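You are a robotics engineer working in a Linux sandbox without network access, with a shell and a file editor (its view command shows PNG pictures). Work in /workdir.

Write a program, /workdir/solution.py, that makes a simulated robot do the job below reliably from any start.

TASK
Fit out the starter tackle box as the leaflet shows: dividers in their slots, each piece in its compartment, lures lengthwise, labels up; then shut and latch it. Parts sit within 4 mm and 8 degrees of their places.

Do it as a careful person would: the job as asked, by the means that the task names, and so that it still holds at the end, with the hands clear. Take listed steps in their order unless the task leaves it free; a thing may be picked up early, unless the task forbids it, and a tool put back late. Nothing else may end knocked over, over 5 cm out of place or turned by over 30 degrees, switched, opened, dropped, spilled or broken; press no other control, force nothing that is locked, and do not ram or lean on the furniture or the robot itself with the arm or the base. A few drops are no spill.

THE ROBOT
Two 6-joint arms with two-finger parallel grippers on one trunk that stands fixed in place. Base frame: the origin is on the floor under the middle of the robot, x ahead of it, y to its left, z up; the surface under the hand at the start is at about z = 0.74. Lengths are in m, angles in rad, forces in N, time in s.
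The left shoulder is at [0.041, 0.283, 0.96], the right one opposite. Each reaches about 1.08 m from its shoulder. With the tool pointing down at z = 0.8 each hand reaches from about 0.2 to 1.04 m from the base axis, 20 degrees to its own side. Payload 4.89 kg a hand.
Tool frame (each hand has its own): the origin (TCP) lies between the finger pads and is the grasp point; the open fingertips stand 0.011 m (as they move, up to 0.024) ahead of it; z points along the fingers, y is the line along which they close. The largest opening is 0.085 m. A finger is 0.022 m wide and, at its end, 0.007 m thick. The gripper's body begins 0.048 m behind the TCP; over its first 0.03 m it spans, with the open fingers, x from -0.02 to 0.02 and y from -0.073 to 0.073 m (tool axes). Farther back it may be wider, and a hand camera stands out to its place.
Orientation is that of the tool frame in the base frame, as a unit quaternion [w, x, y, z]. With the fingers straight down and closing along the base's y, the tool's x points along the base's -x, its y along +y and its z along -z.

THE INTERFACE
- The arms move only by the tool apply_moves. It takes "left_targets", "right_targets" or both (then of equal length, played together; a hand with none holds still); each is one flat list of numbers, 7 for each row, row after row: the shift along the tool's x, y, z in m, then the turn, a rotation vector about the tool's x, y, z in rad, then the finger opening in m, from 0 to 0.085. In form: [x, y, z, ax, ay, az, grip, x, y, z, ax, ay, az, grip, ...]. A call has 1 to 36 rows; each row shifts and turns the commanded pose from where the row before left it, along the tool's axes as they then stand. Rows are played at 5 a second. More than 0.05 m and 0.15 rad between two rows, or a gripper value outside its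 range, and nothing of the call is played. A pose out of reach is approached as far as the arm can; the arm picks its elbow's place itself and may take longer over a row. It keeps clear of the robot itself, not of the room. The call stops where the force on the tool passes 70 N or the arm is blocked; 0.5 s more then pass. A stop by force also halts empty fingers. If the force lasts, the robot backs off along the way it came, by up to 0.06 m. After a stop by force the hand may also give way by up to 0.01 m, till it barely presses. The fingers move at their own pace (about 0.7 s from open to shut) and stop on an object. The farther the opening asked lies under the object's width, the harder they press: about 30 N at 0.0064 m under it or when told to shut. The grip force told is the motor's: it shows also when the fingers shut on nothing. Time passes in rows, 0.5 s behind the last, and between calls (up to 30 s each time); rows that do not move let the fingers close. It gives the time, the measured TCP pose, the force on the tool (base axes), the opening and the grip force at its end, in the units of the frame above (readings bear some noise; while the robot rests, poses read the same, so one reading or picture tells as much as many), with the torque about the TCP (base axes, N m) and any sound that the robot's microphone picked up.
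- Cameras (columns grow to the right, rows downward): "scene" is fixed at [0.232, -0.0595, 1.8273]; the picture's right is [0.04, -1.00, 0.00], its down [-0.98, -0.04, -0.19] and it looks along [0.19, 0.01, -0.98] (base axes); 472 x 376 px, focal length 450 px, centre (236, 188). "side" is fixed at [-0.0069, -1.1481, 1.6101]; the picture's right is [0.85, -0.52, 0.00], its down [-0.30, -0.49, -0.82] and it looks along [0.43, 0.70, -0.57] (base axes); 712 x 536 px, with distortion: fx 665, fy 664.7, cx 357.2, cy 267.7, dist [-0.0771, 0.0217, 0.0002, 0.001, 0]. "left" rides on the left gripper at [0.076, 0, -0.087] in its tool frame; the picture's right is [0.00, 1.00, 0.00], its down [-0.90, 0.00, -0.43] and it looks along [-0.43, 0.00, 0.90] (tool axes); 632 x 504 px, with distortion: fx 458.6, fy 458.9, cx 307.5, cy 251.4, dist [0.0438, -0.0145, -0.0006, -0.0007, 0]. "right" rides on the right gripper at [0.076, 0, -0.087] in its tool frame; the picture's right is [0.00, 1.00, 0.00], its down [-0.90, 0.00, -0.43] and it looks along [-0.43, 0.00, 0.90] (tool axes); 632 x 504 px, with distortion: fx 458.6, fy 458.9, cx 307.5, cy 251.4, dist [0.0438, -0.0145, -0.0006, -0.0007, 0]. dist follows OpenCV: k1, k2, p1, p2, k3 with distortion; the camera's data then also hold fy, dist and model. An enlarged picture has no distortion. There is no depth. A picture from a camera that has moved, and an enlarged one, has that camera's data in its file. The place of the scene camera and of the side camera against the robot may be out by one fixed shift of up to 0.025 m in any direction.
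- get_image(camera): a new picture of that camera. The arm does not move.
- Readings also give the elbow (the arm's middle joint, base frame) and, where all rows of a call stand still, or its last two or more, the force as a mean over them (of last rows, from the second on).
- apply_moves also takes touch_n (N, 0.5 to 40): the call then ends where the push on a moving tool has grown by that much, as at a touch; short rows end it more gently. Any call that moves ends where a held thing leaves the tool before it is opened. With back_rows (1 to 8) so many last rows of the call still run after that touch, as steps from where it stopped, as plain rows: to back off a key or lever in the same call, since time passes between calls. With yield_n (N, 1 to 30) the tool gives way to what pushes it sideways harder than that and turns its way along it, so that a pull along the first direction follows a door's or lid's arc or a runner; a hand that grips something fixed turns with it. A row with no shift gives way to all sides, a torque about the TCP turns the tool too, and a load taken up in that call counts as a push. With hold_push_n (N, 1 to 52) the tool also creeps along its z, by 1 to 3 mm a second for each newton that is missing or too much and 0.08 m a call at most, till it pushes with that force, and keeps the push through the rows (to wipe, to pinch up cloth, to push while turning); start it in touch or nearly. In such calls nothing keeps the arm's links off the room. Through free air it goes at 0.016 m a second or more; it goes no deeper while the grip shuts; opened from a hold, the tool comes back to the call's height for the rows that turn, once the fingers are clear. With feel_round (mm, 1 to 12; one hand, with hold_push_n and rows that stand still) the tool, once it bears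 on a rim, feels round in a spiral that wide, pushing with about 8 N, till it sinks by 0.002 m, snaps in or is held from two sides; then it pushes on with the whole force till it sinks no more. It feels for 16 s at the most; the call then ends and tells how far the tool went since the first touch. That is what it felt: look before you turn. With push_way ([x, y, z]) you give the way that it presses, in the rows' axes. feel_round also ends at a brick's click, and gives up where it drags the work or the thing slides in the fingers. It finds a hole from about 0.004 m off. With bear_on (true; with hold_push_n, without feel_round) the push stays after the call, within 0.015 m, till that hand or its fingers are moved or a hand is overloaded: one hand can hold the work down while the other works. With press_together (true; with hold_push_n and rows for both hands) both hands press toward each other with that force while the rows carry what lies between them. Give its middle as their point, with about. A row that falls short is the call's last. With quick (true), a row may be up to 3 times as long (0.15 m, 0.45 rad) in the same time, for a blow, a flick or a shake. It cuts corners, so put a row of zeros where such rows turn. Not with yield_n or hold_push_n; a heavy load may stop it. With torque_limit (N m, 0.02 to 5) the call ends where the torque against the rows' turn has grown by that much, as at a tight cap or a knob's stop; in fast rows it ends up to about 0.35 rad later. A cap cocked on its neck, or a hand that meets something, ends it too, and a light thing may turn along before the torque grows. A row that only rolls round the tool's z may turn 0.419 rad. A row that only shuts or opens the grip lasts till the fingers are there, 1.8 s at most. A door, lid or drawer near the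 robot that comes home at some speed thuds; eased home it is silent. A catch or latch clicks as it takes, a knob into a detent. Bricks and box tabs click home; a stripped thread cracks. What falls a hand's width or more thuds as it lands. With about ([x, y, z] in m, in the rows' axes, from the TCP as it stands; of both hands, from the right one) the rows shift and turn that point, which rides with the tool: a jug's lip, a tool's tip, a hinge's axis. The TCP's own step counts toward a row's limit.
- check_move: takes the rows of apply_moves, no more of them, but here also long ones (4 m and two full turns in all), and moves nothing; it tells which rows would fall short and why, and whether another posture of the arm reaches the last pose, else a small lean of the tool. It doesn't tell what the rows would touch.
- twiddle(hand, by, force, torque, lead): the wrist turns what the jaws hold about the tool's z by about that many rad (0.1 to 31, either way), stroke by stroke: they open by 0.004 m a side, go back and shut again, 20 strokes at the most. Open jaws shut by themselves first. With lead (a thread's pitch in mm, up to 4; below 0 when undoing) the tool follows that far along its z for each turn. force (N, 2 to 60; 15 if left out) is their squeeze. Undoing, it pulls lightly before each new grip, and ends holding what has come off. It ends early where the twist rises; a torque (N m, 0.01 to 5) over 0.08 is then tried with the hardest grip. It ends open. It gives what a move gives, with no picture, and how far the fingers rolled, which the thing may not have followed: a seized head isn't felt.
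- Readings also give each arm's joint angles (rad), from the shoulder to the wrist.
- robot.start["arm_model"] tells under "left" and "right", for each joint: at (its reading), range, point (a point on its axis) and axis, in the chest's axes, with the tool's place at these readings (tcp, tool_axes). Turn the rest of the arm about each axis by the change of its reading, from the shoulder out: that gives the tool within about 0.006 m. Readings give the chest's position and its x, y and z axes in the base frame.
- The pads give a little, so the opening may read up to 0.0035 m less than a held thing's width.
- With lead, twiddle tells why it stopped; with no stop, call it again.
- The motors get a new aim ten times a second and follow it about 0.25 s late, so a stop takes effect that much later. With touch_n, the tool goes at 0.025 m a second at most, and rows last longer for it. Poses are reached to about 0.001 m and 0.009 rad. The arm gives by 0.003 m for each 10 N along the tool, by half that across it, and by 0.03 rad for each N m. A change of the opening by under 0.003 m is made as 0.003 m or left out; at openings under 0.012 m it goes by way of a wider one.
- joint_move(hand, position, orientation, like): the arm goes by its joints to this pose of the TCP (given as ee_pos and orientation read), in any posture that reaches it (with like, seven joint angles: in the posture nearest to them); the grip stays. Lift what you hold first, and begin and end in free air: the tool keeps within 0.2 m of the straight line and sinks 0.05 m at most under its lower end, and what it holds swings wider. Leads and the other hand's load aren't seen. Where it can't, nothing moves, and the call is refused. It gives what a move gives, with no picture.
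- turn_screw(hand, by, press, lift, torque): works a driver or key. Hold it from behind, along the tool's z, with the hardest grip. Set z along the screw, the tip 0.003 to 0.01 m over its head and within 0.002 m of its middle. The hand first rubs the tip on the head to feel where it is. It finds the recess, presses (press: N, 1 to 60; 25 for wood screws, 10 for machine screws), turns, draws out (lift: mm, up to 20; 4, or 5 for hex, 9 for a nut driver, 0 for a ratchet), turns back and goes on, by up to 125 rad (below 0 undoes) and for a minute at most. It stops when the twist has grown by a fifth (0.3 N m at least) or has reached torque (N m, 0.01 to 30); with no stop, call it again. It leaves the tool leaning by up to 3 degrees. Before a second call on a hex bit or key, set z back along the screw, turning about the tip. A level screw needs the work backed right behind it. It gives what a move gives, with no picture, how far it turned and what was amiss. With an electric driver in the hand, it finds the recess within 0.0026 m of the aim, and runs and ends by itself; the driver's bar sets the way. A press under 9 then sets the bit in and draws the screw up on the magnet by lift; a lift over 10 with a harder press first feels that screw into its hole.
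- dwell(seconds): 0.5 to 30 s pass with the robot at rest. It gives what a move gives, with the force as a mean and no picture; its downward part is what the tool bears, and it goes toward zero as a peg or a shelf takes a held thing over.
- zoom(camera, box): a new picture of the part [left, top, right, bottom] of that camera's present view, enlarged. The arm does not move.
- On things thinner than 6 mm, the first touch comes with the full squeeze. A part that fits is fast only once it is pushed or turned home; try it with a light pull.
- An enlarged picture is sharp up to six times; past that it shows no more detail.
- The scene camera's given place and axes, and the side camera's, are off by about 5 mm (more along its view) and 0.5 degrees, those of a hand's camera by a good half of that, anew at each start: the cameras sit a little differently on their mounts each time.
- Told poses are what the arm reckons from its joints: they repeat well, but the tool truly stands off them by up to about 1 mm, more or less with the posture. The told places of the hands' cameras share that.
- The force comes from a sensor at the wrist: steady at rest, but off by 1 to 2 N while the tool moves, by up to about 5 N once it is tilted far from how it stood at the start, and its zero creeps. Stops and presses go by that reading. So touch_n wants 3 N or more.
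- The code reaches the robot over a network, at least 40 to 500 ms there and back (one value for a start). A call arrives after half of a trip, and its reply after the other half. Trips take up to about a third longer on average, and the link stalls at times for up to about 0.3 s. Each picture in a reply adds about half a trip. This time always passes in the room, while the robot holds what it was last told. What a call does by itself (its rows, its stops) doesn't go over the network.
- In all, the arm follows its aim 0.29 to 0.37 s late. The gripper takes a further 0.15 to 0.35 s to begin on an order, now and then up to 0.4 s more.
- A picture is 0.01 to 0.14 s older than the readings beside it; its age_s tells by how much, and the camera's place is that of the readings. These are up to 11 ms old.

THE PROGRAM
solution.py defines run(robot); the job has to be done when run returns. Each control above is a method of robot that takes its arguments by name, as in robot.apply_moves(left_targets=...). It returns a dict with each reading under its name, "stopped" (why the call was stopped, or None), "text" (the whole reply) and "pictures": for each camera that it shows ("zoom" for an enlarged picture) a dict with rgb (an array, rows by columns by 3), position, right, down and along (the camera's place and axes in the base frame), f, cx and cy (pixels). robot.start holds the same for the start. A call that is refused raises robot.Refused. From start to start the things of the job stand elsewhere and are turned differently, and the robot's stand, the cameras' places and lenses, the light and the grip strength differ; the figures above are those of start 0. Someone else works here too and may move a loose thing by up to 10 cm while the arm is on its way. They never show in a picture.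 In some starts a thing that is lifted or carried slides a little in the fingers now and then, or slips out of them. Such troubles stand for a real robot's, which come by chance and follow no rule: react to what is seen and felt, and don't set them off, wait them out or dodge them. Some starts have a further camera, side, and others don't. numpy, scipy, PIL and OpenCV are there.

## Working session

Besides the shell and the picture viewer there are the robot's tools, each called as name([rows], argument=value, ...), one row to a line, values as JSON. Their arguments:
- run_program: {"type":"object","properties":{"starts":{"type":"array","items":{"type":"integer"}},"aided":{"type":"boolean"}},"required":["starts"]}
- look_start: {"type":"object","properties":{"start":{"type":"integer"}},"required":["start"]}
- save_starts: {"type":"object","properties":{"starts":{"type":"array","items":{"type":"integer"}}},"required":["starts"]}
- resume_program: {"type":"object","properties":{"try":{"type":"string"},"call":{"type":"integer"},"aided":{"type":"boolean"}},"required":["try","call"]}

Start 0 reads:
time: 0.0
left_ee_pos: [0.5145, 0.2224, 1.0075]
left_orientation: [0.0, 0.0, 1.0, 0.0]
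left_wrist_force: [0.0, 0.0, 0.0]
left_moment: [0.0, 0.0, 0.0]
left_finger_gap: 0.0852
left_finger_force: 0.0
left_joint angles: [0.136, 0.023, 0.0, 1.901, 1.922, 1.571, 0.138]
left_elbow: [0.069, 0.4121, 1.3849]
right_ee_pos: [0.6713, -0.2378, 1.022]
right_orientation: [0.0, 0.0, 1.0, 0.0]
right_wrist_force: [0.0, 0.0, 0.0]
right_moment: [0.0, 0.0, 0.0]
right_finger_gap: 0.0852
right_finger_force: 0.0
right_joint angles: [0.079, 0.344, 0.0, 1.473, 1.817, 1.571, 0.079]
right_elbow: [0.2031, -0.4018, 1.3601]
chest position: [-0.0001, -0.0001, 0.9601]
chest axes: [[1.0, 0.0, 0.0], [0.0, 1.0, 0.0], [0.0, 0.0, 1.0]]
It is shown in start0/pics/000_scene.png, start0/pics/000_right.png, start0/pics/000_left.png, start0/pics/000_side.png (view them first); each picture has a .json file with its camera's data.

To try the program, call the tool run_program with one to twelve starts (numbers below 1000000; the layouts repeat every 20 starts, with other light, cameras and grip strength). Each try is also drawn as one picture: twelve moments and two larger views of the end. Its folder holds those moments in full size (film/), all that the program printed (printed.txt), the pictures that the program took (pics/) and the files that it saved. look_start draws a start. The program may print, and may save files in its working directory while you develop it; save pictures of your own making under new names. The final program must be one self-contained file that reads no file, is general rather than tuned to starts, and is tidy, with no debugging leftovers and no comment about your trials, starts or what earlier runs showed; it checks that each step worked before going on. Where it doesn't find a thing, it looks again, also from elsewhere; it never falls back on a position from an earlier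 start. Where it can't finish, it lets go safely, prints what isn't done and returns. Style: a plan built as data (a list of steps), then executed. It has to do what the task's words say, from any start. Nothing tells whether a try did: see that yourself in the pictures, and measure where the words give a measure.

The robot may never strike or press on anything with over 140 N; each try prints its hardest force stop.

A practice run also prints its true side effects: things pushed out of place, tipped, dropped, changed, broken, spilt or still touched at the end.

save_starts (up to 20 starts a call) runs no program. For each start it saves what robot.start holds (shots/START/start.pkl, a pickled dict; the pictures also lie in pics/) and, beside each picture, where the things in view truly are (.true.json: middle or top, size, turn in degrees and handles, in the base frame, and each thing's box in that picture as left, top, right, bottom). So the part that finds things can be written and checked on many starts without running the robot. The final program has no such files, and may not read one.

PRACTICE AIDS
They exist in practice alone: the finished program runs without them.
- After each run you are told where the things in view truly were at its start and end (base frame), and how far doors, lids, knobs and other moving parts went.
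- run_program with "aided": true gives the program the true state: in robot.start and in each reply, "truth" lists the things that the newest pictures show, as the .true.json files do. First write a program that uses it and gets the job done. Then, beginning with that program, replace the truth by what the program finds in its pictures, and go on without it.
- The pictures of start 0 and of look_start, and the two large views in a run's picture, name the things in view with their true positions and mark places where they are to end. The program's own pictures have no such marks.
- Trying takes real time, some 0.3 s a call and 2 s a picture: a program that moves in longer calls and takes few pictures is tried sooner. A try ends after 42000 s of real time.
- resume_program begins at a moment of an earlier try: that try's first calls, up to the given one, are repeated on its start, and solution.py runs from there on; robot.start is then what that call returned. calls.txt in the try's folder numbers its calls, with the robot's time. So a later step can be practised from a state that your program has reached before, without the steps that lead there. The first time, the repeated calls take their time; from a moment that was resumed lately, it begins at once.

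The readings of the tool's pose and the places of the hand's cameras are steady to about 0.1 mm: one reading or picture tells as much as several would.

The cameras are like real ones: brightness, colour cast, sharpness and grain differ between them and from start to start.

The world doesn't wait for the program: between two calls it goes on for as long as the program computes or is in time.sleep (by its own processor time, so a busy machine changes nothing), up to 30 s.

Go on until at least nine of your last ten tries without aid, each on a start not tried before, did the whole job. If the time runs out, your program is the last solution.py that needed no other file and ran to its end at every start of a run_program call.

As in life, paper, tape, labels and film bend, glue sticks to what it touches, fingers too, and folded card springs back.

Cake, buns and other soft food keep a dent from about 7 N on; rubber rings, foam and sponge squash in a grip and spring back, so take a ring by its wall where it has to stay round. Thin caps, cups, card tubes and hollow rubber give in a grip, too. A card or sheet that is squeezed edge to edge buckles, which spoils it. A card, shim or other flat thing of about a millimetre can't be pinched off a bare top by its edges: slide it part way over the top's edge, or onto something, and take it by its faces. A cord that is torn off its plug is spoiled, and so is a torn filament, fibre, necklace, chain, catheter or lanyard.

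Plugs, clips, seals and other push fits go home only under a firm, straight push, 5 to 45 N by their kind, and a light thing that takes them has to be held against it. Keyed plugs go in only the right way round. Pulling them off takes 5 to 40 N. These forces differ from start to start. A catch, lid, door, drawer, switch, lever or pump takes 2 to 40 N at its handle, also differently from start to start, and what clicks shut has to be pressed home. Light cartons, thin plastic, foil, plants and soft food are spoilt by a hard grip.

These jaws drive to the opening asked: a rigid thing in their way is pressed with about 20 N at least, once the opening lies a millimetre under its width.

```bash
cd /workdir; ls -laR . | head -50; cat start0/pics/*.json; nproc; free -g; python3 -V; pip list 2>/dev/null
```

```text
.:
total 16
drwxr-xr-x  4 agent agent 4096 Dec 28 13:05 .
drwxr-xr-x 22 root  root  4096 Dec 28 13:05 ..
drwxr-xr-x  2 agent agent 4096 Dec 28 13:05 pics
drwxr-xr-x  3 agent agent 4096 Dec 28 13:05 start0

./pics:
total 8
drwxr-xr-x 2 agent agent 4096 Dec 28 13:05 .
drwxr-xr-x 4 agent agent 4096 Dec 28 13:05 ..

./start0:
total 12
drwxr-xr-x 3 agent agent 4096 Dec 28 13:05 .
drwxr-xr-x 4 agent agent 4096 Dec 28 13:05 ..
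drwxr-xr-x 2 agent agent 4096 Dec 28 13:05 pics

./start0/pics:
total 1568
drwxr-xr-x 2 agent agent   4096 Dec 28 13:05 .
drwxr-xr-x 3 agent agent   4096 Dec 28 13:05 ..
-rw-r--r-- 1 agent agent    275 Jan  1  1970 000_left.json
-rw-r--r-- 1 agent agent 354895 Jan  1  1970 000_left.png
-rw-r--r-- 1 agent agent    278 Jan  1  1970 000_right.json
-rw-r--r-- 1 agent agent 402646 Jan  1  1970 000_right.png
-rw-r--r-- 1 agent agent    197 Jan  1  1970 000_scene.json
-rw-r--r-- 1 agent agent 256244 Jan  1  1970 000_scene.png
-rw-r--r-- 1 agent agent    277 Jan  1  1970 000_side.json
-rw-r--r-- 1 agent agent 559948 Jan  1  1970 000_side.png
{"position": [0.4383, 0.2225, 1.0939], "right": [-0.0006, 1.0, 0.0006], "down": [0.9035, 0.0003, 0.4286], "along": [0.4286, 0.0009, -0.9035], "f": 458.6, "cx": 307.5, "cy": 251.4, "fy": 458.9, "dist": [0.0438, -0.0145, -0.0006, -0.0007, 0], "model": "radial", "age_s": 0.049}{"position": [0.5944, -0.2376, 1.1087], "right": [0.0002, 1.0, -0.0001], "down": [0.9032, -0.0002, 0.4293], "along": [0.4293, -0.0002, -0.9032], "f": 458.6, "cx": 307.5, "cy": 251.4, "fy": 458.9, "dist": [0.0438, -0.0145, -0.0006, -0.0007, 0], "model": "radial", "age_s": 0.029}{"position": [0.232, -0.0595, 1.8273], "right": [0.0356, -0.9994, 0.0], "down": [-0.9814, -0.035, -0.1886], "along": [0.1885, 0.0067, -0.9821], "f": 449.6, "cx": 236.0, "cy": 188.0, "age_s": 0.033}{"position": [-0.0069, -1.1481, 1.6101], "right": [0.8533, -0.5214, 0.0], "down": [-0.2975, -0.4869, -0.8213], "along": [0.4282, 0.7008, -0.5705], "f": 665.0, "cx": 357.2, "cy": 267.7, "fy": 664.7, "dist": [-0.0771, 0.0217, 0.0002, 0.001, 0], "model": "radial", "age_s": 0.054}2
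               total        used        free      shared  buff/cache   available
Mem:               3           0           3           0           0           3
Swap:              0           0           0
Python 3.13.15
```

View /workdir/start0/pics/000_scene.png

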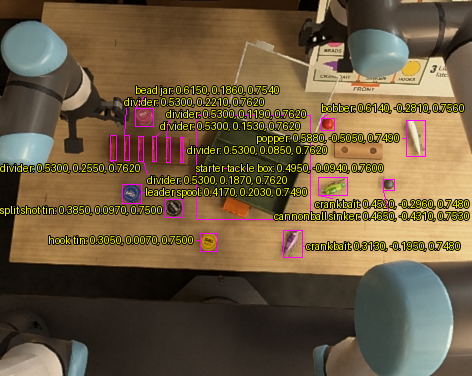

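View /workdir/start0/pics/000_right.png

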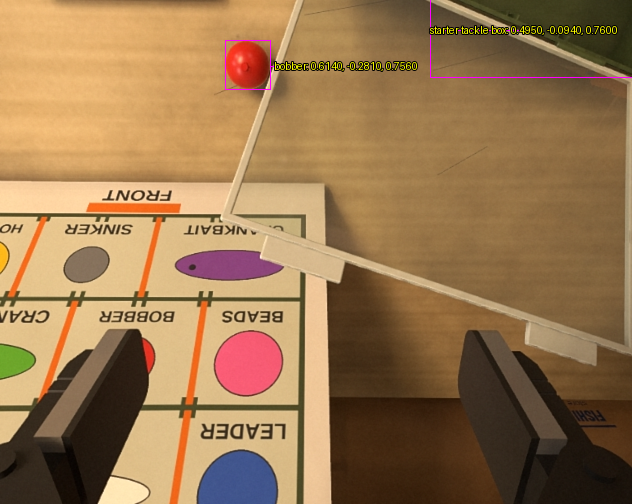

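View /workdir/start0/pics/000_left.png

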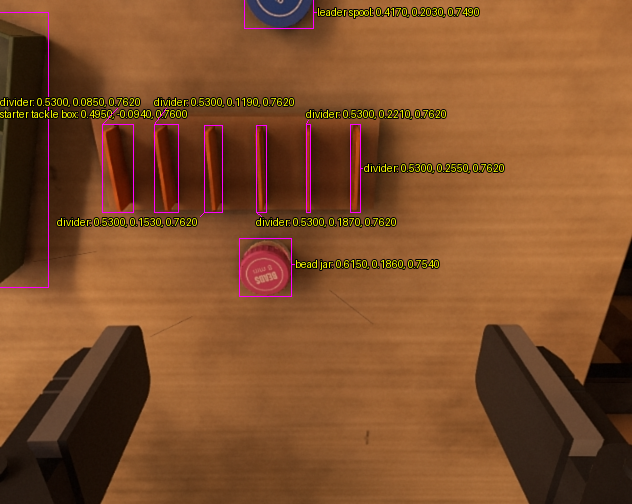

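View /workdir/start0/pics/000_side.png

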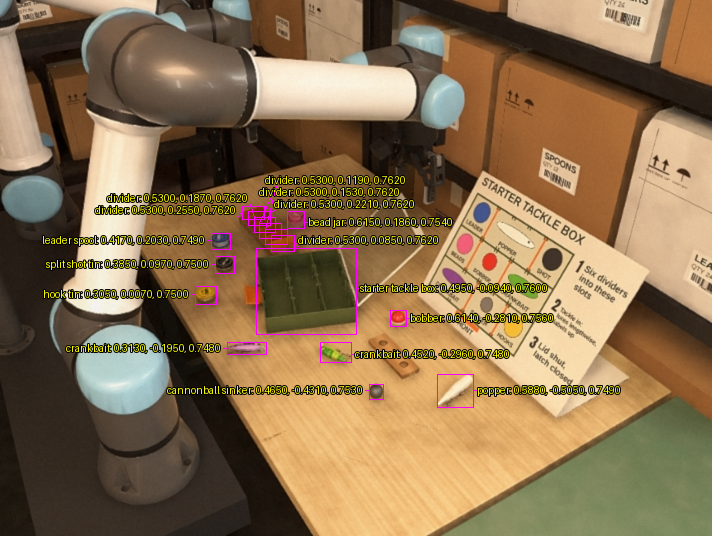

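save_starts(starts=[0,1,2,3,4,5,6,7,8,9,10,11,12,13,14,15,16,17,18,19])

```text
shots/0: start.pkl, pics/000_scene.true.json, pics/000_right.true.json, pics/000_left.true.json, pics/000_side.true.json
shots/1: start.pkl, pics/000_scene.true.json, pics/000_right.true.json, pics/000_left.true.json, pics/000_side.true.json
shots/2: start.pkl, pics/000_scene.true.json, pics/000_right.true.json, pics/000_left.true.json, pics/000_side.true.json
shots/3: start.pkl, pics/000_scene.true.json, pics/000_right.true.json, pics/000_left.true.json, pics/000_side.true.json
shots/4: start.pkl, pics/000_scene.true.json, pics/000_right.true.json, pics/000_left.true.json, pics/000_side.true.json
shots/5: start.pkl, pics/000_scene.true.json, pics/000_right.true.json, pics/000_left.true.json, pics/000_side.true.json
shots/6: start.pkl, pics/000_scene.true.json, pics/000_right.true.json, pics/000_left.true.json, pics/000_side.true.json
shots/7: start.pkl, pics/000_scene.true.json, pics/000_right.true.json, pics/000_left.true.json, pics/000_side.true.json
shots/8: start.pkl, pics/000_scene.true.json, pics/000_right.true.json, pics/000_left.true.json, pics/000_side.true.json
shots/9: start.pkl, pics/000_scene.true.json, pics/000_right.true.json, pics/000_left.true.json, pics/000_side.true.json
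shots/10: start.pkl, pics/000_scene.true.json, pics/000_right.true.json, pics/000_left.true.json, pics/000_side.true.json
shots/11: start.pkl, pics/000_scene.true.json, pics/000_right.true.json, pics/000_left.true.json, pics/000_side.true.json
shots/12: start.pkl, pics/000_scene.true.json, pics/000_right.true.json, pics/000_left.true.json, pics/000_side.true.json
shots/13: start.pkl, pics/000_scene.true.json, pics/000_right.true.json, pics/000_left.true.json, pics/000_side.true.json
shots/14: start.pkl, pics/000_scene.true.json, pics/000_right.true.json, pics/000_left.true.json, pics/000_side.true.json
shots/15: start.pkl, pics/000_scene.true.json, pics/000_right.true.json, pics/000_left.true.json, pics/000_side.true.json
shots/16: start.pkl, pics/000_scene.true.json, pics/000_right.true.json, pics/000_left.true.json, pics/000_side.true.json
shots/17: start.pkl, pics/000_scene.true.json, pics/000_right.true.json, pics/000_left.true.json, pics/000_side.true.json
shots/18: start.pkl, pics/000_scene.true.json, pics/000_right.true.json, pics/000_left.true.json, pics/000_side.true.json
shots/19: start.pkl, pics/000_scene.true.json, pics/000_right.true.json, pics/000_left.true.json, pics/000_side.true.json
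```

```bash
cd /workdir; ls -R shots/0 shots/1; cat shots/0/pics/000_scene.true.json; echo; python3 -c "
import pickle
d=pickle.load(open('shots/0/start.pkl','rb'))
for k,v in d.items():
    if k=='pictures':
        for c,p in v.items(): print(c,{a:(b if a!='rgb' else b.shape) for a,b in p.items()})
    else: print(k,v)
import numpy, scipy, cv2, PIL
print(numpy.__version__, scipy.__version__, cv2.__version__, PIL.__version__)
"; python3 -c "import matplotlib; print(matplotlib.__version__)"; python3 -c "import mujoco"
```

```text
shots/0:
pics
start.pkl

shots/0/pics:
000_left.json
000_left.png
000_left.true.json
000_right.json
000_right.png
000_right.true.json
000_scene.json
000_scene.png
000_scene.true.json
000_side.json
000_side.png
000_side.true.json

shots/1:
pics
start.pkl

shots/1/pics:
000_left.json
000_left.png
000_left.true.json
000_right.json
000_right.png
000_right.true.json
000_scene.json
000_scene.png
000_scene.true.json
000_side.json
000_side.png
000_side.true.json
{"time_s": 0.0, "things": [{"name": "starter tackle box", "centre": [0.495, -0.094, 0.76], "size": [0.225, 0.186, 0.04], "yaw": -110.0, "tilt": 0, "foot_top_z": [0.74, 0.78], "box": [196, 115, 310, 219]}, {"name": "divider", "centre": [0.53, 0.255, 0.762], "size": [0.002, 0.057, 0.035], "yaw": -90.0, "tilt": 0, "foot_top_z": [0.745, 0.78], "box": [110, 135, 116, 160]}, {"name": "divider", "centre": [0.53, 0.221, 0.762], "size": [0.002, 0.057, 0.035], "yaw": -90.0, "tilt": 0, "foot_top_z": [0.745, 0.78], "box": [124, 135, 129, 160]}, {"name": "divider", "centre": [0.53, 0.187, 0.762], "size": [0.002, 0.057, 0.035], "yaw": -90.0, "tilt": 0, "foot_top_z": [0.745, 0.78], "box": [138, 136, 143, 161]}, {"name": "divider", "centre": [0.53, 0.153, 0.762], "size": [0.002, 0.057, 0.035], "yaw": -90.0, "tilt":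 0, "foot_top_z": [0.745, 0.78], "box": [152, 136, 156, 161]}, {"name": "divider", "centre": [0.53, 0.119, 0.762], "size": [0.002, 0.057, 0.035], "yaw": -90.0, "tilt": 0, "foot_top_z": [0.745, 0.78], "box": [166, 137, 170, 162]}, {"name": "divider", "centre": [0.53, 0.085, 0.762], "size": [0.002, 0.057, 0.035], "yaw": -90.0, "tilt": 0, "foot_top_z": [0.745, 0.78], "box": [180, 137, 183, 162]}, {"name": "leader spool", "centre": [0.417, 0.203, 0.749], "size": [0.044, 0.044, 0.018], "yaw": 67.0, "tilt": 0, "foot_top_z": [0.74, 0.758], "box": [122, 184, 141, 203]}, {"name": "popper", "centre": [0.588, -0.505, 0.749], "size": [0.092, 0.026, 0.019], "yaw": 14.0, "tilt": 0, "foot_top_z": [0.74, 0.759], "box": [406, 120, 425, 156]}, {"name": "split shot tin", "centre": [0.385, 0.097, 0.75], "size": [0.042, 0.042, 0.02], "yaw": -139.0, "tilt": 0, "foot_top_z": [0.74, 0.76], "box": [165, 199, 182, 217]}, {"name": "bead jar", "centre": [0.615, 0.186, 0.754], "size": [0.042, 0.042, 0.029], "yaw": -73.0, "tilt": 0, "foot_top_z": [0.74, 0.769], "box": [135, 108, 153, 126]}, {"name": "bobber", "centre": [0.614, -0.281, 0.756], "size": [0.031, 0.029, 0.031], "yaw": -121.0, "tilt": 0, "foot_top_z": [0.74, 0.771], "box": [321, 118, 334, 130]}, {"name": "crankbait", "centre": [0.452, -0.296, 0.748], "size": [0.073, 0.028, 0.016], "yaw": 112.0, "tilt": 0, "foot_top_z": [0.74, 0.756], "box": [318, 177, 347, 195]}, {"name": "crankbait", "centre": [0.313, -0.195, 0.748], "size": [0.073, 0.028, 0.016], "yaw": -27.0, "tilt": 0, "foot_top_z": [0.74, 0.756], "box": [283, 230, 302, 257]}, {"name": "cannonball sinker", "centre": [0.465, -0.431, 0.753], "size": [0.026, 0.025, 0.026], "yaw": -106.0, "tilt": 0, "foot_top_z": [0.74, 0.766], "box": [383, 179, 394, 190]}, {"name": "hook tin", "centre": [0.305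, 0.007, 0.75], "size": [0.042, 0.042, 0.02], "yaw": -106.0, "tilt": 0, "foot_top_z": [0.74, 0.76], "box": [200, 233, 217, 251]}]}
stopped None
text time: 0.0
left_ee_pos: [0.5145, 0.2224, 1.0075]
left_orientation: [0.0, 0.0, 1.0, 0.0]
left_wrist_force: [0.0, 0.0, 0.0]
left_moment: [0.0, 0.0, 0.0]
left_finger_gap: 0.0852
left_finger_force: 0.0
left_joint angles: [0.136, 0.023, 0.0, 1.901, 1.922, 1.571, 0.138]
left_elbow: [0.069, 0.4121, 1.3849]
right_ee_pos: [0.6713, -0.2378, 1.022]
right_orientation: [0.0, 0.0, 1.0, 0.0]
right_wrist_force: [0.0, 0.0, 0.0]
right_moment: [0.0, 0.0, 0.0]
right_finger_gap: 0.0852
right_finger_force: 0.0
right_joint angles: [0.079, 0.344, 0.0, 1.473, 1.817, 1.571, 0.079]
right_elbow: [0.2031, -0.4018, 1.3601]
chest position: [-0.0001, -0.0001, 0.9601]
chest axes: [[1.0, 0.0, 0.0], [0.0, 1.0, 0.0], [0.0, 0.0, 1.0]]
time 0.0
left_ee_pos [0.5145, 0.2224, 1.0075]
left_orientation [0.0, 0.0, 1.0, 0.0]
left_wrist_force [0.0, 0.0, 0.0]
left_moment [0.0, 0.0, 0.0]
left_finger_gap 0.0852
left_finger_force 0.0
left_joint angles [0.136, 0.023, 0.0, 1.901, 1.922, 1.571, 0.138]
left_elbow [0.069, 0.4121, 1.3849]
right_ee_pos [0.6713, -0.2378, 1.022]
right_orientation [0.0, 0.0, 1.0, 0.0]
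right_wrist_force [0.0, 0.0, 0.0]
right_moment [0.0, 0.0, 0.0]
right_finger_gap 0.0852
right_finger_force 0.0
right_joint angles [0.079, 0.344, 0.0, 1.473, 1.817, 1.571, 0.079]
right_elbow [0.2031, -0.4018, 1.3601]
chest position [-0.0001, -0.0001, 0.9601]
chest axes [[1.0, 0.0, 0.0], [0.0, 1.0, 0.0], [0.0, 0.0, 1.0]]
scene {'position': array([ 0.232 , -0.0595,  1.8273]), 'right': array([ 0.0356, -0.9994,  0.    ]), 'down': array([-0.9814, -0.035 , -0.1886]), 'along': array([ 0.1885,  0.0067, -0.9821]), 'f': 449.6, 'cx': 236.0, 'cy': 188.0, 'age_s': 0.033, 'rgb': (376, 472, 3)}
right {'position': array([ 0.5944, -0.2376,  1.1087]), 'right': array([ 2.e-04,  1.e+00, -1.e-04]), 'down': array([ 9.032e-01, -2.000e-04,  4.293e-01]), 'along': array([ 4.293e-01, -2.000e-04, -9.032e-01]), 'f': 458.6, 'cx': 307.5, 'cy': 251.4, 'fy': 458.9, 'dist': array([ 0.0438, -0.0145, -0.0006, -0.0007,  0.    ]), 'model': 'radial', 'age_s': 0.029, 'rgb': (504, 632, 3)}
left {'position': array([0.4383, 0.2225, 1.0939]), 'right': array([-6.e-04,  1.e+00,  6.e-04]), 'down': array([9.035e-01, 3.000e-04, 4.286e-01]), 'along': array([ 4.286e-01,  9.000e-04, -9.035e-01]), 'f': 458.6, 'cx': 307.5, 'cy': 251.4, 'fy': 458.9, 'dist': array([ 0.0438, -0.0145, -0.0006, -0.0007,  0.    ]), 'model': 'radial', 'age_s': 0.049, 'rgb': (504, 632, 3)}
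side {'position': array([-0.0069, -1.1481,  1.6101]), 'right': array([ 0.8533, -0.5214,  0.    ]), 'down': array([-0.2975, -0.4869, -0.8213]), 'along': array([ 0.4282,  0.7008, -0.5705]), 'f': 665.0, 'cx': 357.2, 'cy': 267.7, 'fy': 664.7, 'dist': array([-0.0771,  0.0217,  0.0002,  0.001 ,  0.    ]), 'model': 'radial', 'age_s': 0.054, 'rgb': (536, 712, 3)}
arm_model {'left': {'at': [0.13666, 0.02269, 0.0, 1.90031, 1.92213, 1.57132, 0.13736], 'range': [[-2.96706, 2.96706], [-1.65806, 1.95477], [0.0, 0.0], [0.03491, 2.86234], [-1.15192, 4.76475], [-2.96706, 2.96706], [-3.05433, 3.05433]], 'point': [[0.06, 0.42, 0.0], [0.0412, 0.2833, 0.0], [0.0412, 0.2833, 0.0], [0.0686, 0.4117, 0.4249], [0.4331, 0.3616, 0.2897], [0.4158, 0.2358, 0.2897], [0.5148, 0.2223, 0.1896]], 'axis': [[0.0, 0.0, -1.0], [0.1362, 0.9907, 0.0], [0.0, 0.0, 0.0], [0.1362, 0.9907, 0.0], [-0.1362, -0.9907, 0.0], [0.9907, -0.1362, -0.0008], [0.0008, -0.0006, 1.0]], 'slides': [False, False, False, False, False, False, False], 'tcp': [0.5147, 0.2224, 0.0475], 'tool_axes': [[-1.0, -0.0007, 0.0008], [-0.0007, 1.0, 0.0006], [-0.0008, 0.0006, -1.0]]}, 'right': {'at': [0.07819, 0.34435, 0.0, 1.47341, 1.81759, 1.57097, 0.07802], 'range': [[-2.96706, 2.96706], [-1.65806, 1.95477], [0.0, 0.0], [0.03491, 2.86234], [-1.15192, 4.76475], [-2.96706, 2.96706], [-3.05433, 3.05433]], 'point': [[0.06, -0.42, 0.0], [0.0492, -0.2824, 0.0], [0.0492, -0.2824, 0.0], [0.2025, -0.4018, 0.4], [0.5815, -0.3722, 0.3042], [0.5716, -0.2456, 0.3042], [0.6712, -0.2378, 0.2042]], 'axis': [[0.0, 0.0, 1.0], [-0.078, 0.997, 0.0], [0.0, 0.0, 0.0], [-0.078, 0.997, 0.0], [0.078, -0.997, 0.0], [-0.997, -0.078, 0.0002], [-0.0002, -0.0002, -1.0]], 'slides': [False, False, False, False, False, False, False], 'tcp': [0.6712, -0.2378, 0.0621], 'tool_axes':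 [[-1.0, -0.0002, 0.0002], [-0.0002, 1.0, -0.0002], [-0.0002, -0.0002, -1.0]]}}
2.3.5 1.16.1 4.12.0 12.3.0Traceback (most recent call last):
  File "<string>", line 1, in <module>
    import matplotlib; print(matplotlib.__version__)
    ^^^^^^^^^^^^^^^^^
ModuleNotFoundError: No module named 'matplotlib'
```

```bash
cd /workdir; mkdir -p v; cat > tools.py <<'E'
import pickle, json, numpy as np, cv2
from PIL import Image
def start(i): return pickle.load(open(f'/workdir/shots/{i}/start.pkl','rb'))
def truth(i,c='scene'): return json.load(open(f'/workdir/shots/{i}/pics/000_{c}.true.json'))['things']
def sheet(ims,cols,path,scale=1):
    h=max(i.shape[0] for i in ims); w=max(i.shape[1] for i in ims)
    rows=(len(ims)+cols-1)//cols
    S=np.zeros((rows*h,cols*w,3),np.uint8)
    for k,i in enumerate(ims):
        if i.ndim==2: i=np.dstack([i]*3)
        S[k//cols*h:k//cols*h+i.shape[0],k%cols*w:k%cols*w+i.shape[1]]=i
    if scale!=1: S=cv2.resize(S,None,fx=scale,fy=scale,interpolation=cv2.INTER_CUBIC if scale>1 else cv2.INTER_AREA)
    Image.fromarray(S).save(path)
E
python3 -c "
from tools import *
S=[start(i) for i in range(20)]
sheet([s['pictures']['scene']['rgb'] for s in S[:12]],4,'v/a.png')
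sheet([s['pictures']['scene']['rgb'] for s in S[12:]],4,'v/b.png')
for i,s in enumerate(S):
    print(i,list(s['pictures']),s['left_ee_pos'],s['right_ee_pos'],s['chest position'],s['pictures']['scene']['position'], s['pictures']['scene']['rgb'].shape, s['pictures']['left']['rgb'].shape, s['pictures']['left']['f'])
    for t in truth(i):
        if t['name'] in ('starter tackle box',): print('    ',t['name'],t['centre'],t['size'],t['yaw'],t['foot_top_z'])
"
```

```text
0 ['scene', 'right', 'left', 'side'] [0.5145, 0.2224, 1.0075] [0.6713, -0.2378, 1.022] [-0.0001, -0.0001, 0.9601] [ 0.232  -0.0595  1.8273] (376, 472, 3) (504, 632, 3) 458.6
     starter tackle box [0.495, -0.094, 0.76] [0.225, 0.186, 0.04] -110.0 [0.74, 0.78]
1 ['scene', 'right', 'left', 'side'] [0.5688, 0.3219, 1.0248] [0.5503, -0.1045, 1.0718] [-0.0001, -0.0001, 0.9601] [0.1725 0.2749 2.1225] (376, 472, 3) (504, 632, 3) 458.6
     starter tackle box [0.661, -0.011, 0.76] [0.225, 0.186, 0.04] 4.0 [0.74, 0.78]
2 ['scene', 'right', 'left', 'side'] [0.5914, 0.3628, 1.0073] [0.7009, -0.1952, 0.9896] [-0.0, 0.0001, 0.96] [0.2915 0.0978 1.8459] (376, 472, 3) (504, 632, 3) 458.6
     starter tackle box [0.63, -0.043, 0.76] [0.225, 0.186, 0.04] 149.0 [0.74, 0.78]
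3 ['scene', 'right', 'left', 'side'] [0.647, 0.2536, 1.0505] [0.589, -0.2705, 1.0735] [0.0001, -0.0002, 0.9601] [ 0.8798 -0.5489  2.1619] (376, 472, 3) (504, 632, 3) 458.6
     starter tackle box [0.584, -0.101, 0.76] [0.225, 0.186, 0.04] -139.0 [0.74, 0.78]
4 ['scene', 'right', 'left', 'side'] [0.4965, 0.3996, 1.0377] [0.5543, -0.0817, 1.0482] [-0.0, 0.0001, 0.9599] [0.188  0.033  1.8724] (376, 472, 3) (504, 632, 3) 458.6
     starter tackle box [0.493, -0.057, 0.76] [0.225, 0.186, 0.04] -179.0 [0.74, 0.78]
5 ['scene', 'right', 'left', 'side'] [0.6436, 0.2148, 1.0556] [0.6212, -0.218, 1.0178] [0.0001, -0.0001, 0.9599] [ 0.3252 -0.0938  1.8591] (376, 472, 3) (504, 632, 3) 458.6
     starter tackle box [0.642, -0.098, 0.76] [0.225, 0.186, 0.04] -12.0 [0.74, 0.78]
6 ['scene', 'right', 'left', 'side'] [0.6323, 0.3823, 1.0735] [0.592, -0.2047, 1.0556] [0.0001, -0.0, 0.9598] [0.5027 0.2232 2.2417] (376, 472, 3) (504, 632, 3) 458.6
     starter tackle box [0.516, -0.012, 0.76] [0.225, 0.186, 0.04] 17.0 [0.74, 0.78]
7 ['scene', 'right', 'left', 'side'] [0.5201, 0.3113, 1.0451] [0.5506, -0.1057, 1.062] [0.0001, 0.0, 0.96] [0.8674 0.1032 1.863 ] (376, 472, 3) (504, 632, 3) 458.6
     starter tackle box [0.582, -0.009, 0.76] [0.225, 0.186, 0.04] -49.0 [0.74, 0.78]
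8 ['scene', 'right', 'left', 'side'] [0.5097, 0.457, 0.9936] [0.554, -0.0839, 0.9898] [0.0, -0.0002, 0.9603] [0.2361 0.1418 1.8806] (376, 472, 3) (504, 632, 3) 458.6
     starter tackle box [0.436, 0.058, 0.76] [0.225, 0.186, 0.04] -106.0 [0.74, 0.78]
9 ['scene', 'right', 'left', 'side'] [0.6948, 0.3509, 1.0238] [0.538, -0.1573, 1.0435] [-0.0001, 0.0, 0.9601] [ 0.6944 -0.106   1.8754] (376, 472, 3) (504, 632, 3) 458.6
     starter tackle box [0.553, -0.103, 0.76] [0.225, 0.186, 0.04] 63.0 [0.74, 0.78]
10 ['scene', 'right', 'left', 'side'] [0.6179, 0.3594, 1.0206] [0.5547, -0.0811, 1.0059] [-0.0002, -0.0001, 0.9599] [ 0.0607 -0.0527  2.1636] (376, 472, 3) (504, 632, 3) 458.6
     starter tackle box [0.54, 0.023, 0.76] [0.225, 0.186, 0.04] -167.0 [0.74, 0.78]
11 ['scene', 'right', 'left', 'side'] [0.6421, 0.4043, 1.0733] [0.5927, -0.1231, 1.0823] [-0.0, -0.0001, 0.9601] [0.741  0.0171 1.885 ] (376, 472, 3) (504, 632, 3) 458.6
     starter tackle box [0.67, -0.047, 0.76] [0.225, 0.186, 0.04] -108.0 [0.74, 0.78]
12 ['scene', 'right', 'left', 'side'] [0.5362, 0.337, 1.0173] [0.6543, -0.2406, 1.0674] [-0.0001, 0.0, 0.96] [0.1539 0.0898 1.8788] (376, 472, 3) (504, 632, 3) 458.6
     starter tackle box [0.549, -0.091, 0.76] [0.225, 0.186, 0.04] 79.0 [0.74, 0.78]
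13 ['scene', 'right', 'left', 'side'] [0.5703, 0.2868, 1.085] [0.6001, -0.1502, 1.0391] [-0.0, 0.0, 0.96] [ 1.0065 -0.0449  1.8504] (376, 472, 3) (504, 632, 3) 458.6
     starter tackle box [0.711, -0.04, 0.76] [0.225, 0.186, 0.04] -49.0 [0.74, 0.78]
14 ['scene', 'right', 'left', 'side'] [0.5743, 0.442, 1.0469] [0.5403, -0.1496, 1.0241] [-0.0001, -0.0, 0.9601] [0.304  0.056  1.8917] (376, 472, 3) (504, 632, 3) 458.6
     starter tackle box [0.554, -0.03, 0.76] [0.225, 0.186, 0.04] -13.0 [0.74, 0.78]
15 ['scene', 'right', 'left', 'side'] [0.6316, 0.3821, 1.089] [0.6973, -0.2578, 1.0242] [-0.0001, 0.0001, 0.9601] [ 0.2885 -0.055   2.1504] (376, 472, 3) (504, 632, 3) 458.6
     starter tackle box [0.741, -0.045, 0.76] [0.225, 0.186, 0.04] 2.0 [0.74, 0.78]
16 ['scene', 'right', 'left', 'side'] [0.5922, 0.2976, 1.0581] [0.5971, -0.1813, 1.053] [0.0, 0.0002, 0.9599] [-0.0078  0.2339  2.1338] (376, 472, 3) (504, 632, 3) 458.6
     starter tackle box [0.557, -0.078, 0.76] [0.225, 0.186, 0.04] 35.0 [0.74, 0.78]
17 ['scene', 'right', 'left', 'side'] [0.6716, 0.4033, 1.058] [0.6208, -0.161, 1.0318] [-0.0, 0.0, 0.96] [ 0.1309 -0.0028  1.8393] (376, 472, 3) (504, 632, 3) 458.6
     starter tackle box [0.539, 0.009, 0.76] [0.225, 0.186, 0.04] 147.0 [0.74, 0.78]
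18 ['scene', 'right', 'left', 'side'] [0.5181, 0.2139, 1.0466] [0.587, -0.2827, 0.9907] [0.0001, -0.0002, 0.9599] [ 0.7192 -0.3851  2.1677] (376, 472, 3) (504, 632, 3) 458.6
     starter tackle box [0.554, -0.144, 0.76] [0.225, 0.186, 0.04] -114.0 [0.74, 0.78]
19 ['scene', 'right', 'left', 'side'] [0.6248, 0.352, 1.069] [0.6235, -0.1516, 1.0616] [0.0, -0.0, 0.96] [ 0.2059 -0.0958  2.2223] (376, 472, 3) (504, 632, 3) 458.6
     starter tackle box [0.677, -0.099, 0.76] [0.225, 0.186, 0.04] -21.0 [0.74, 0.78]
```

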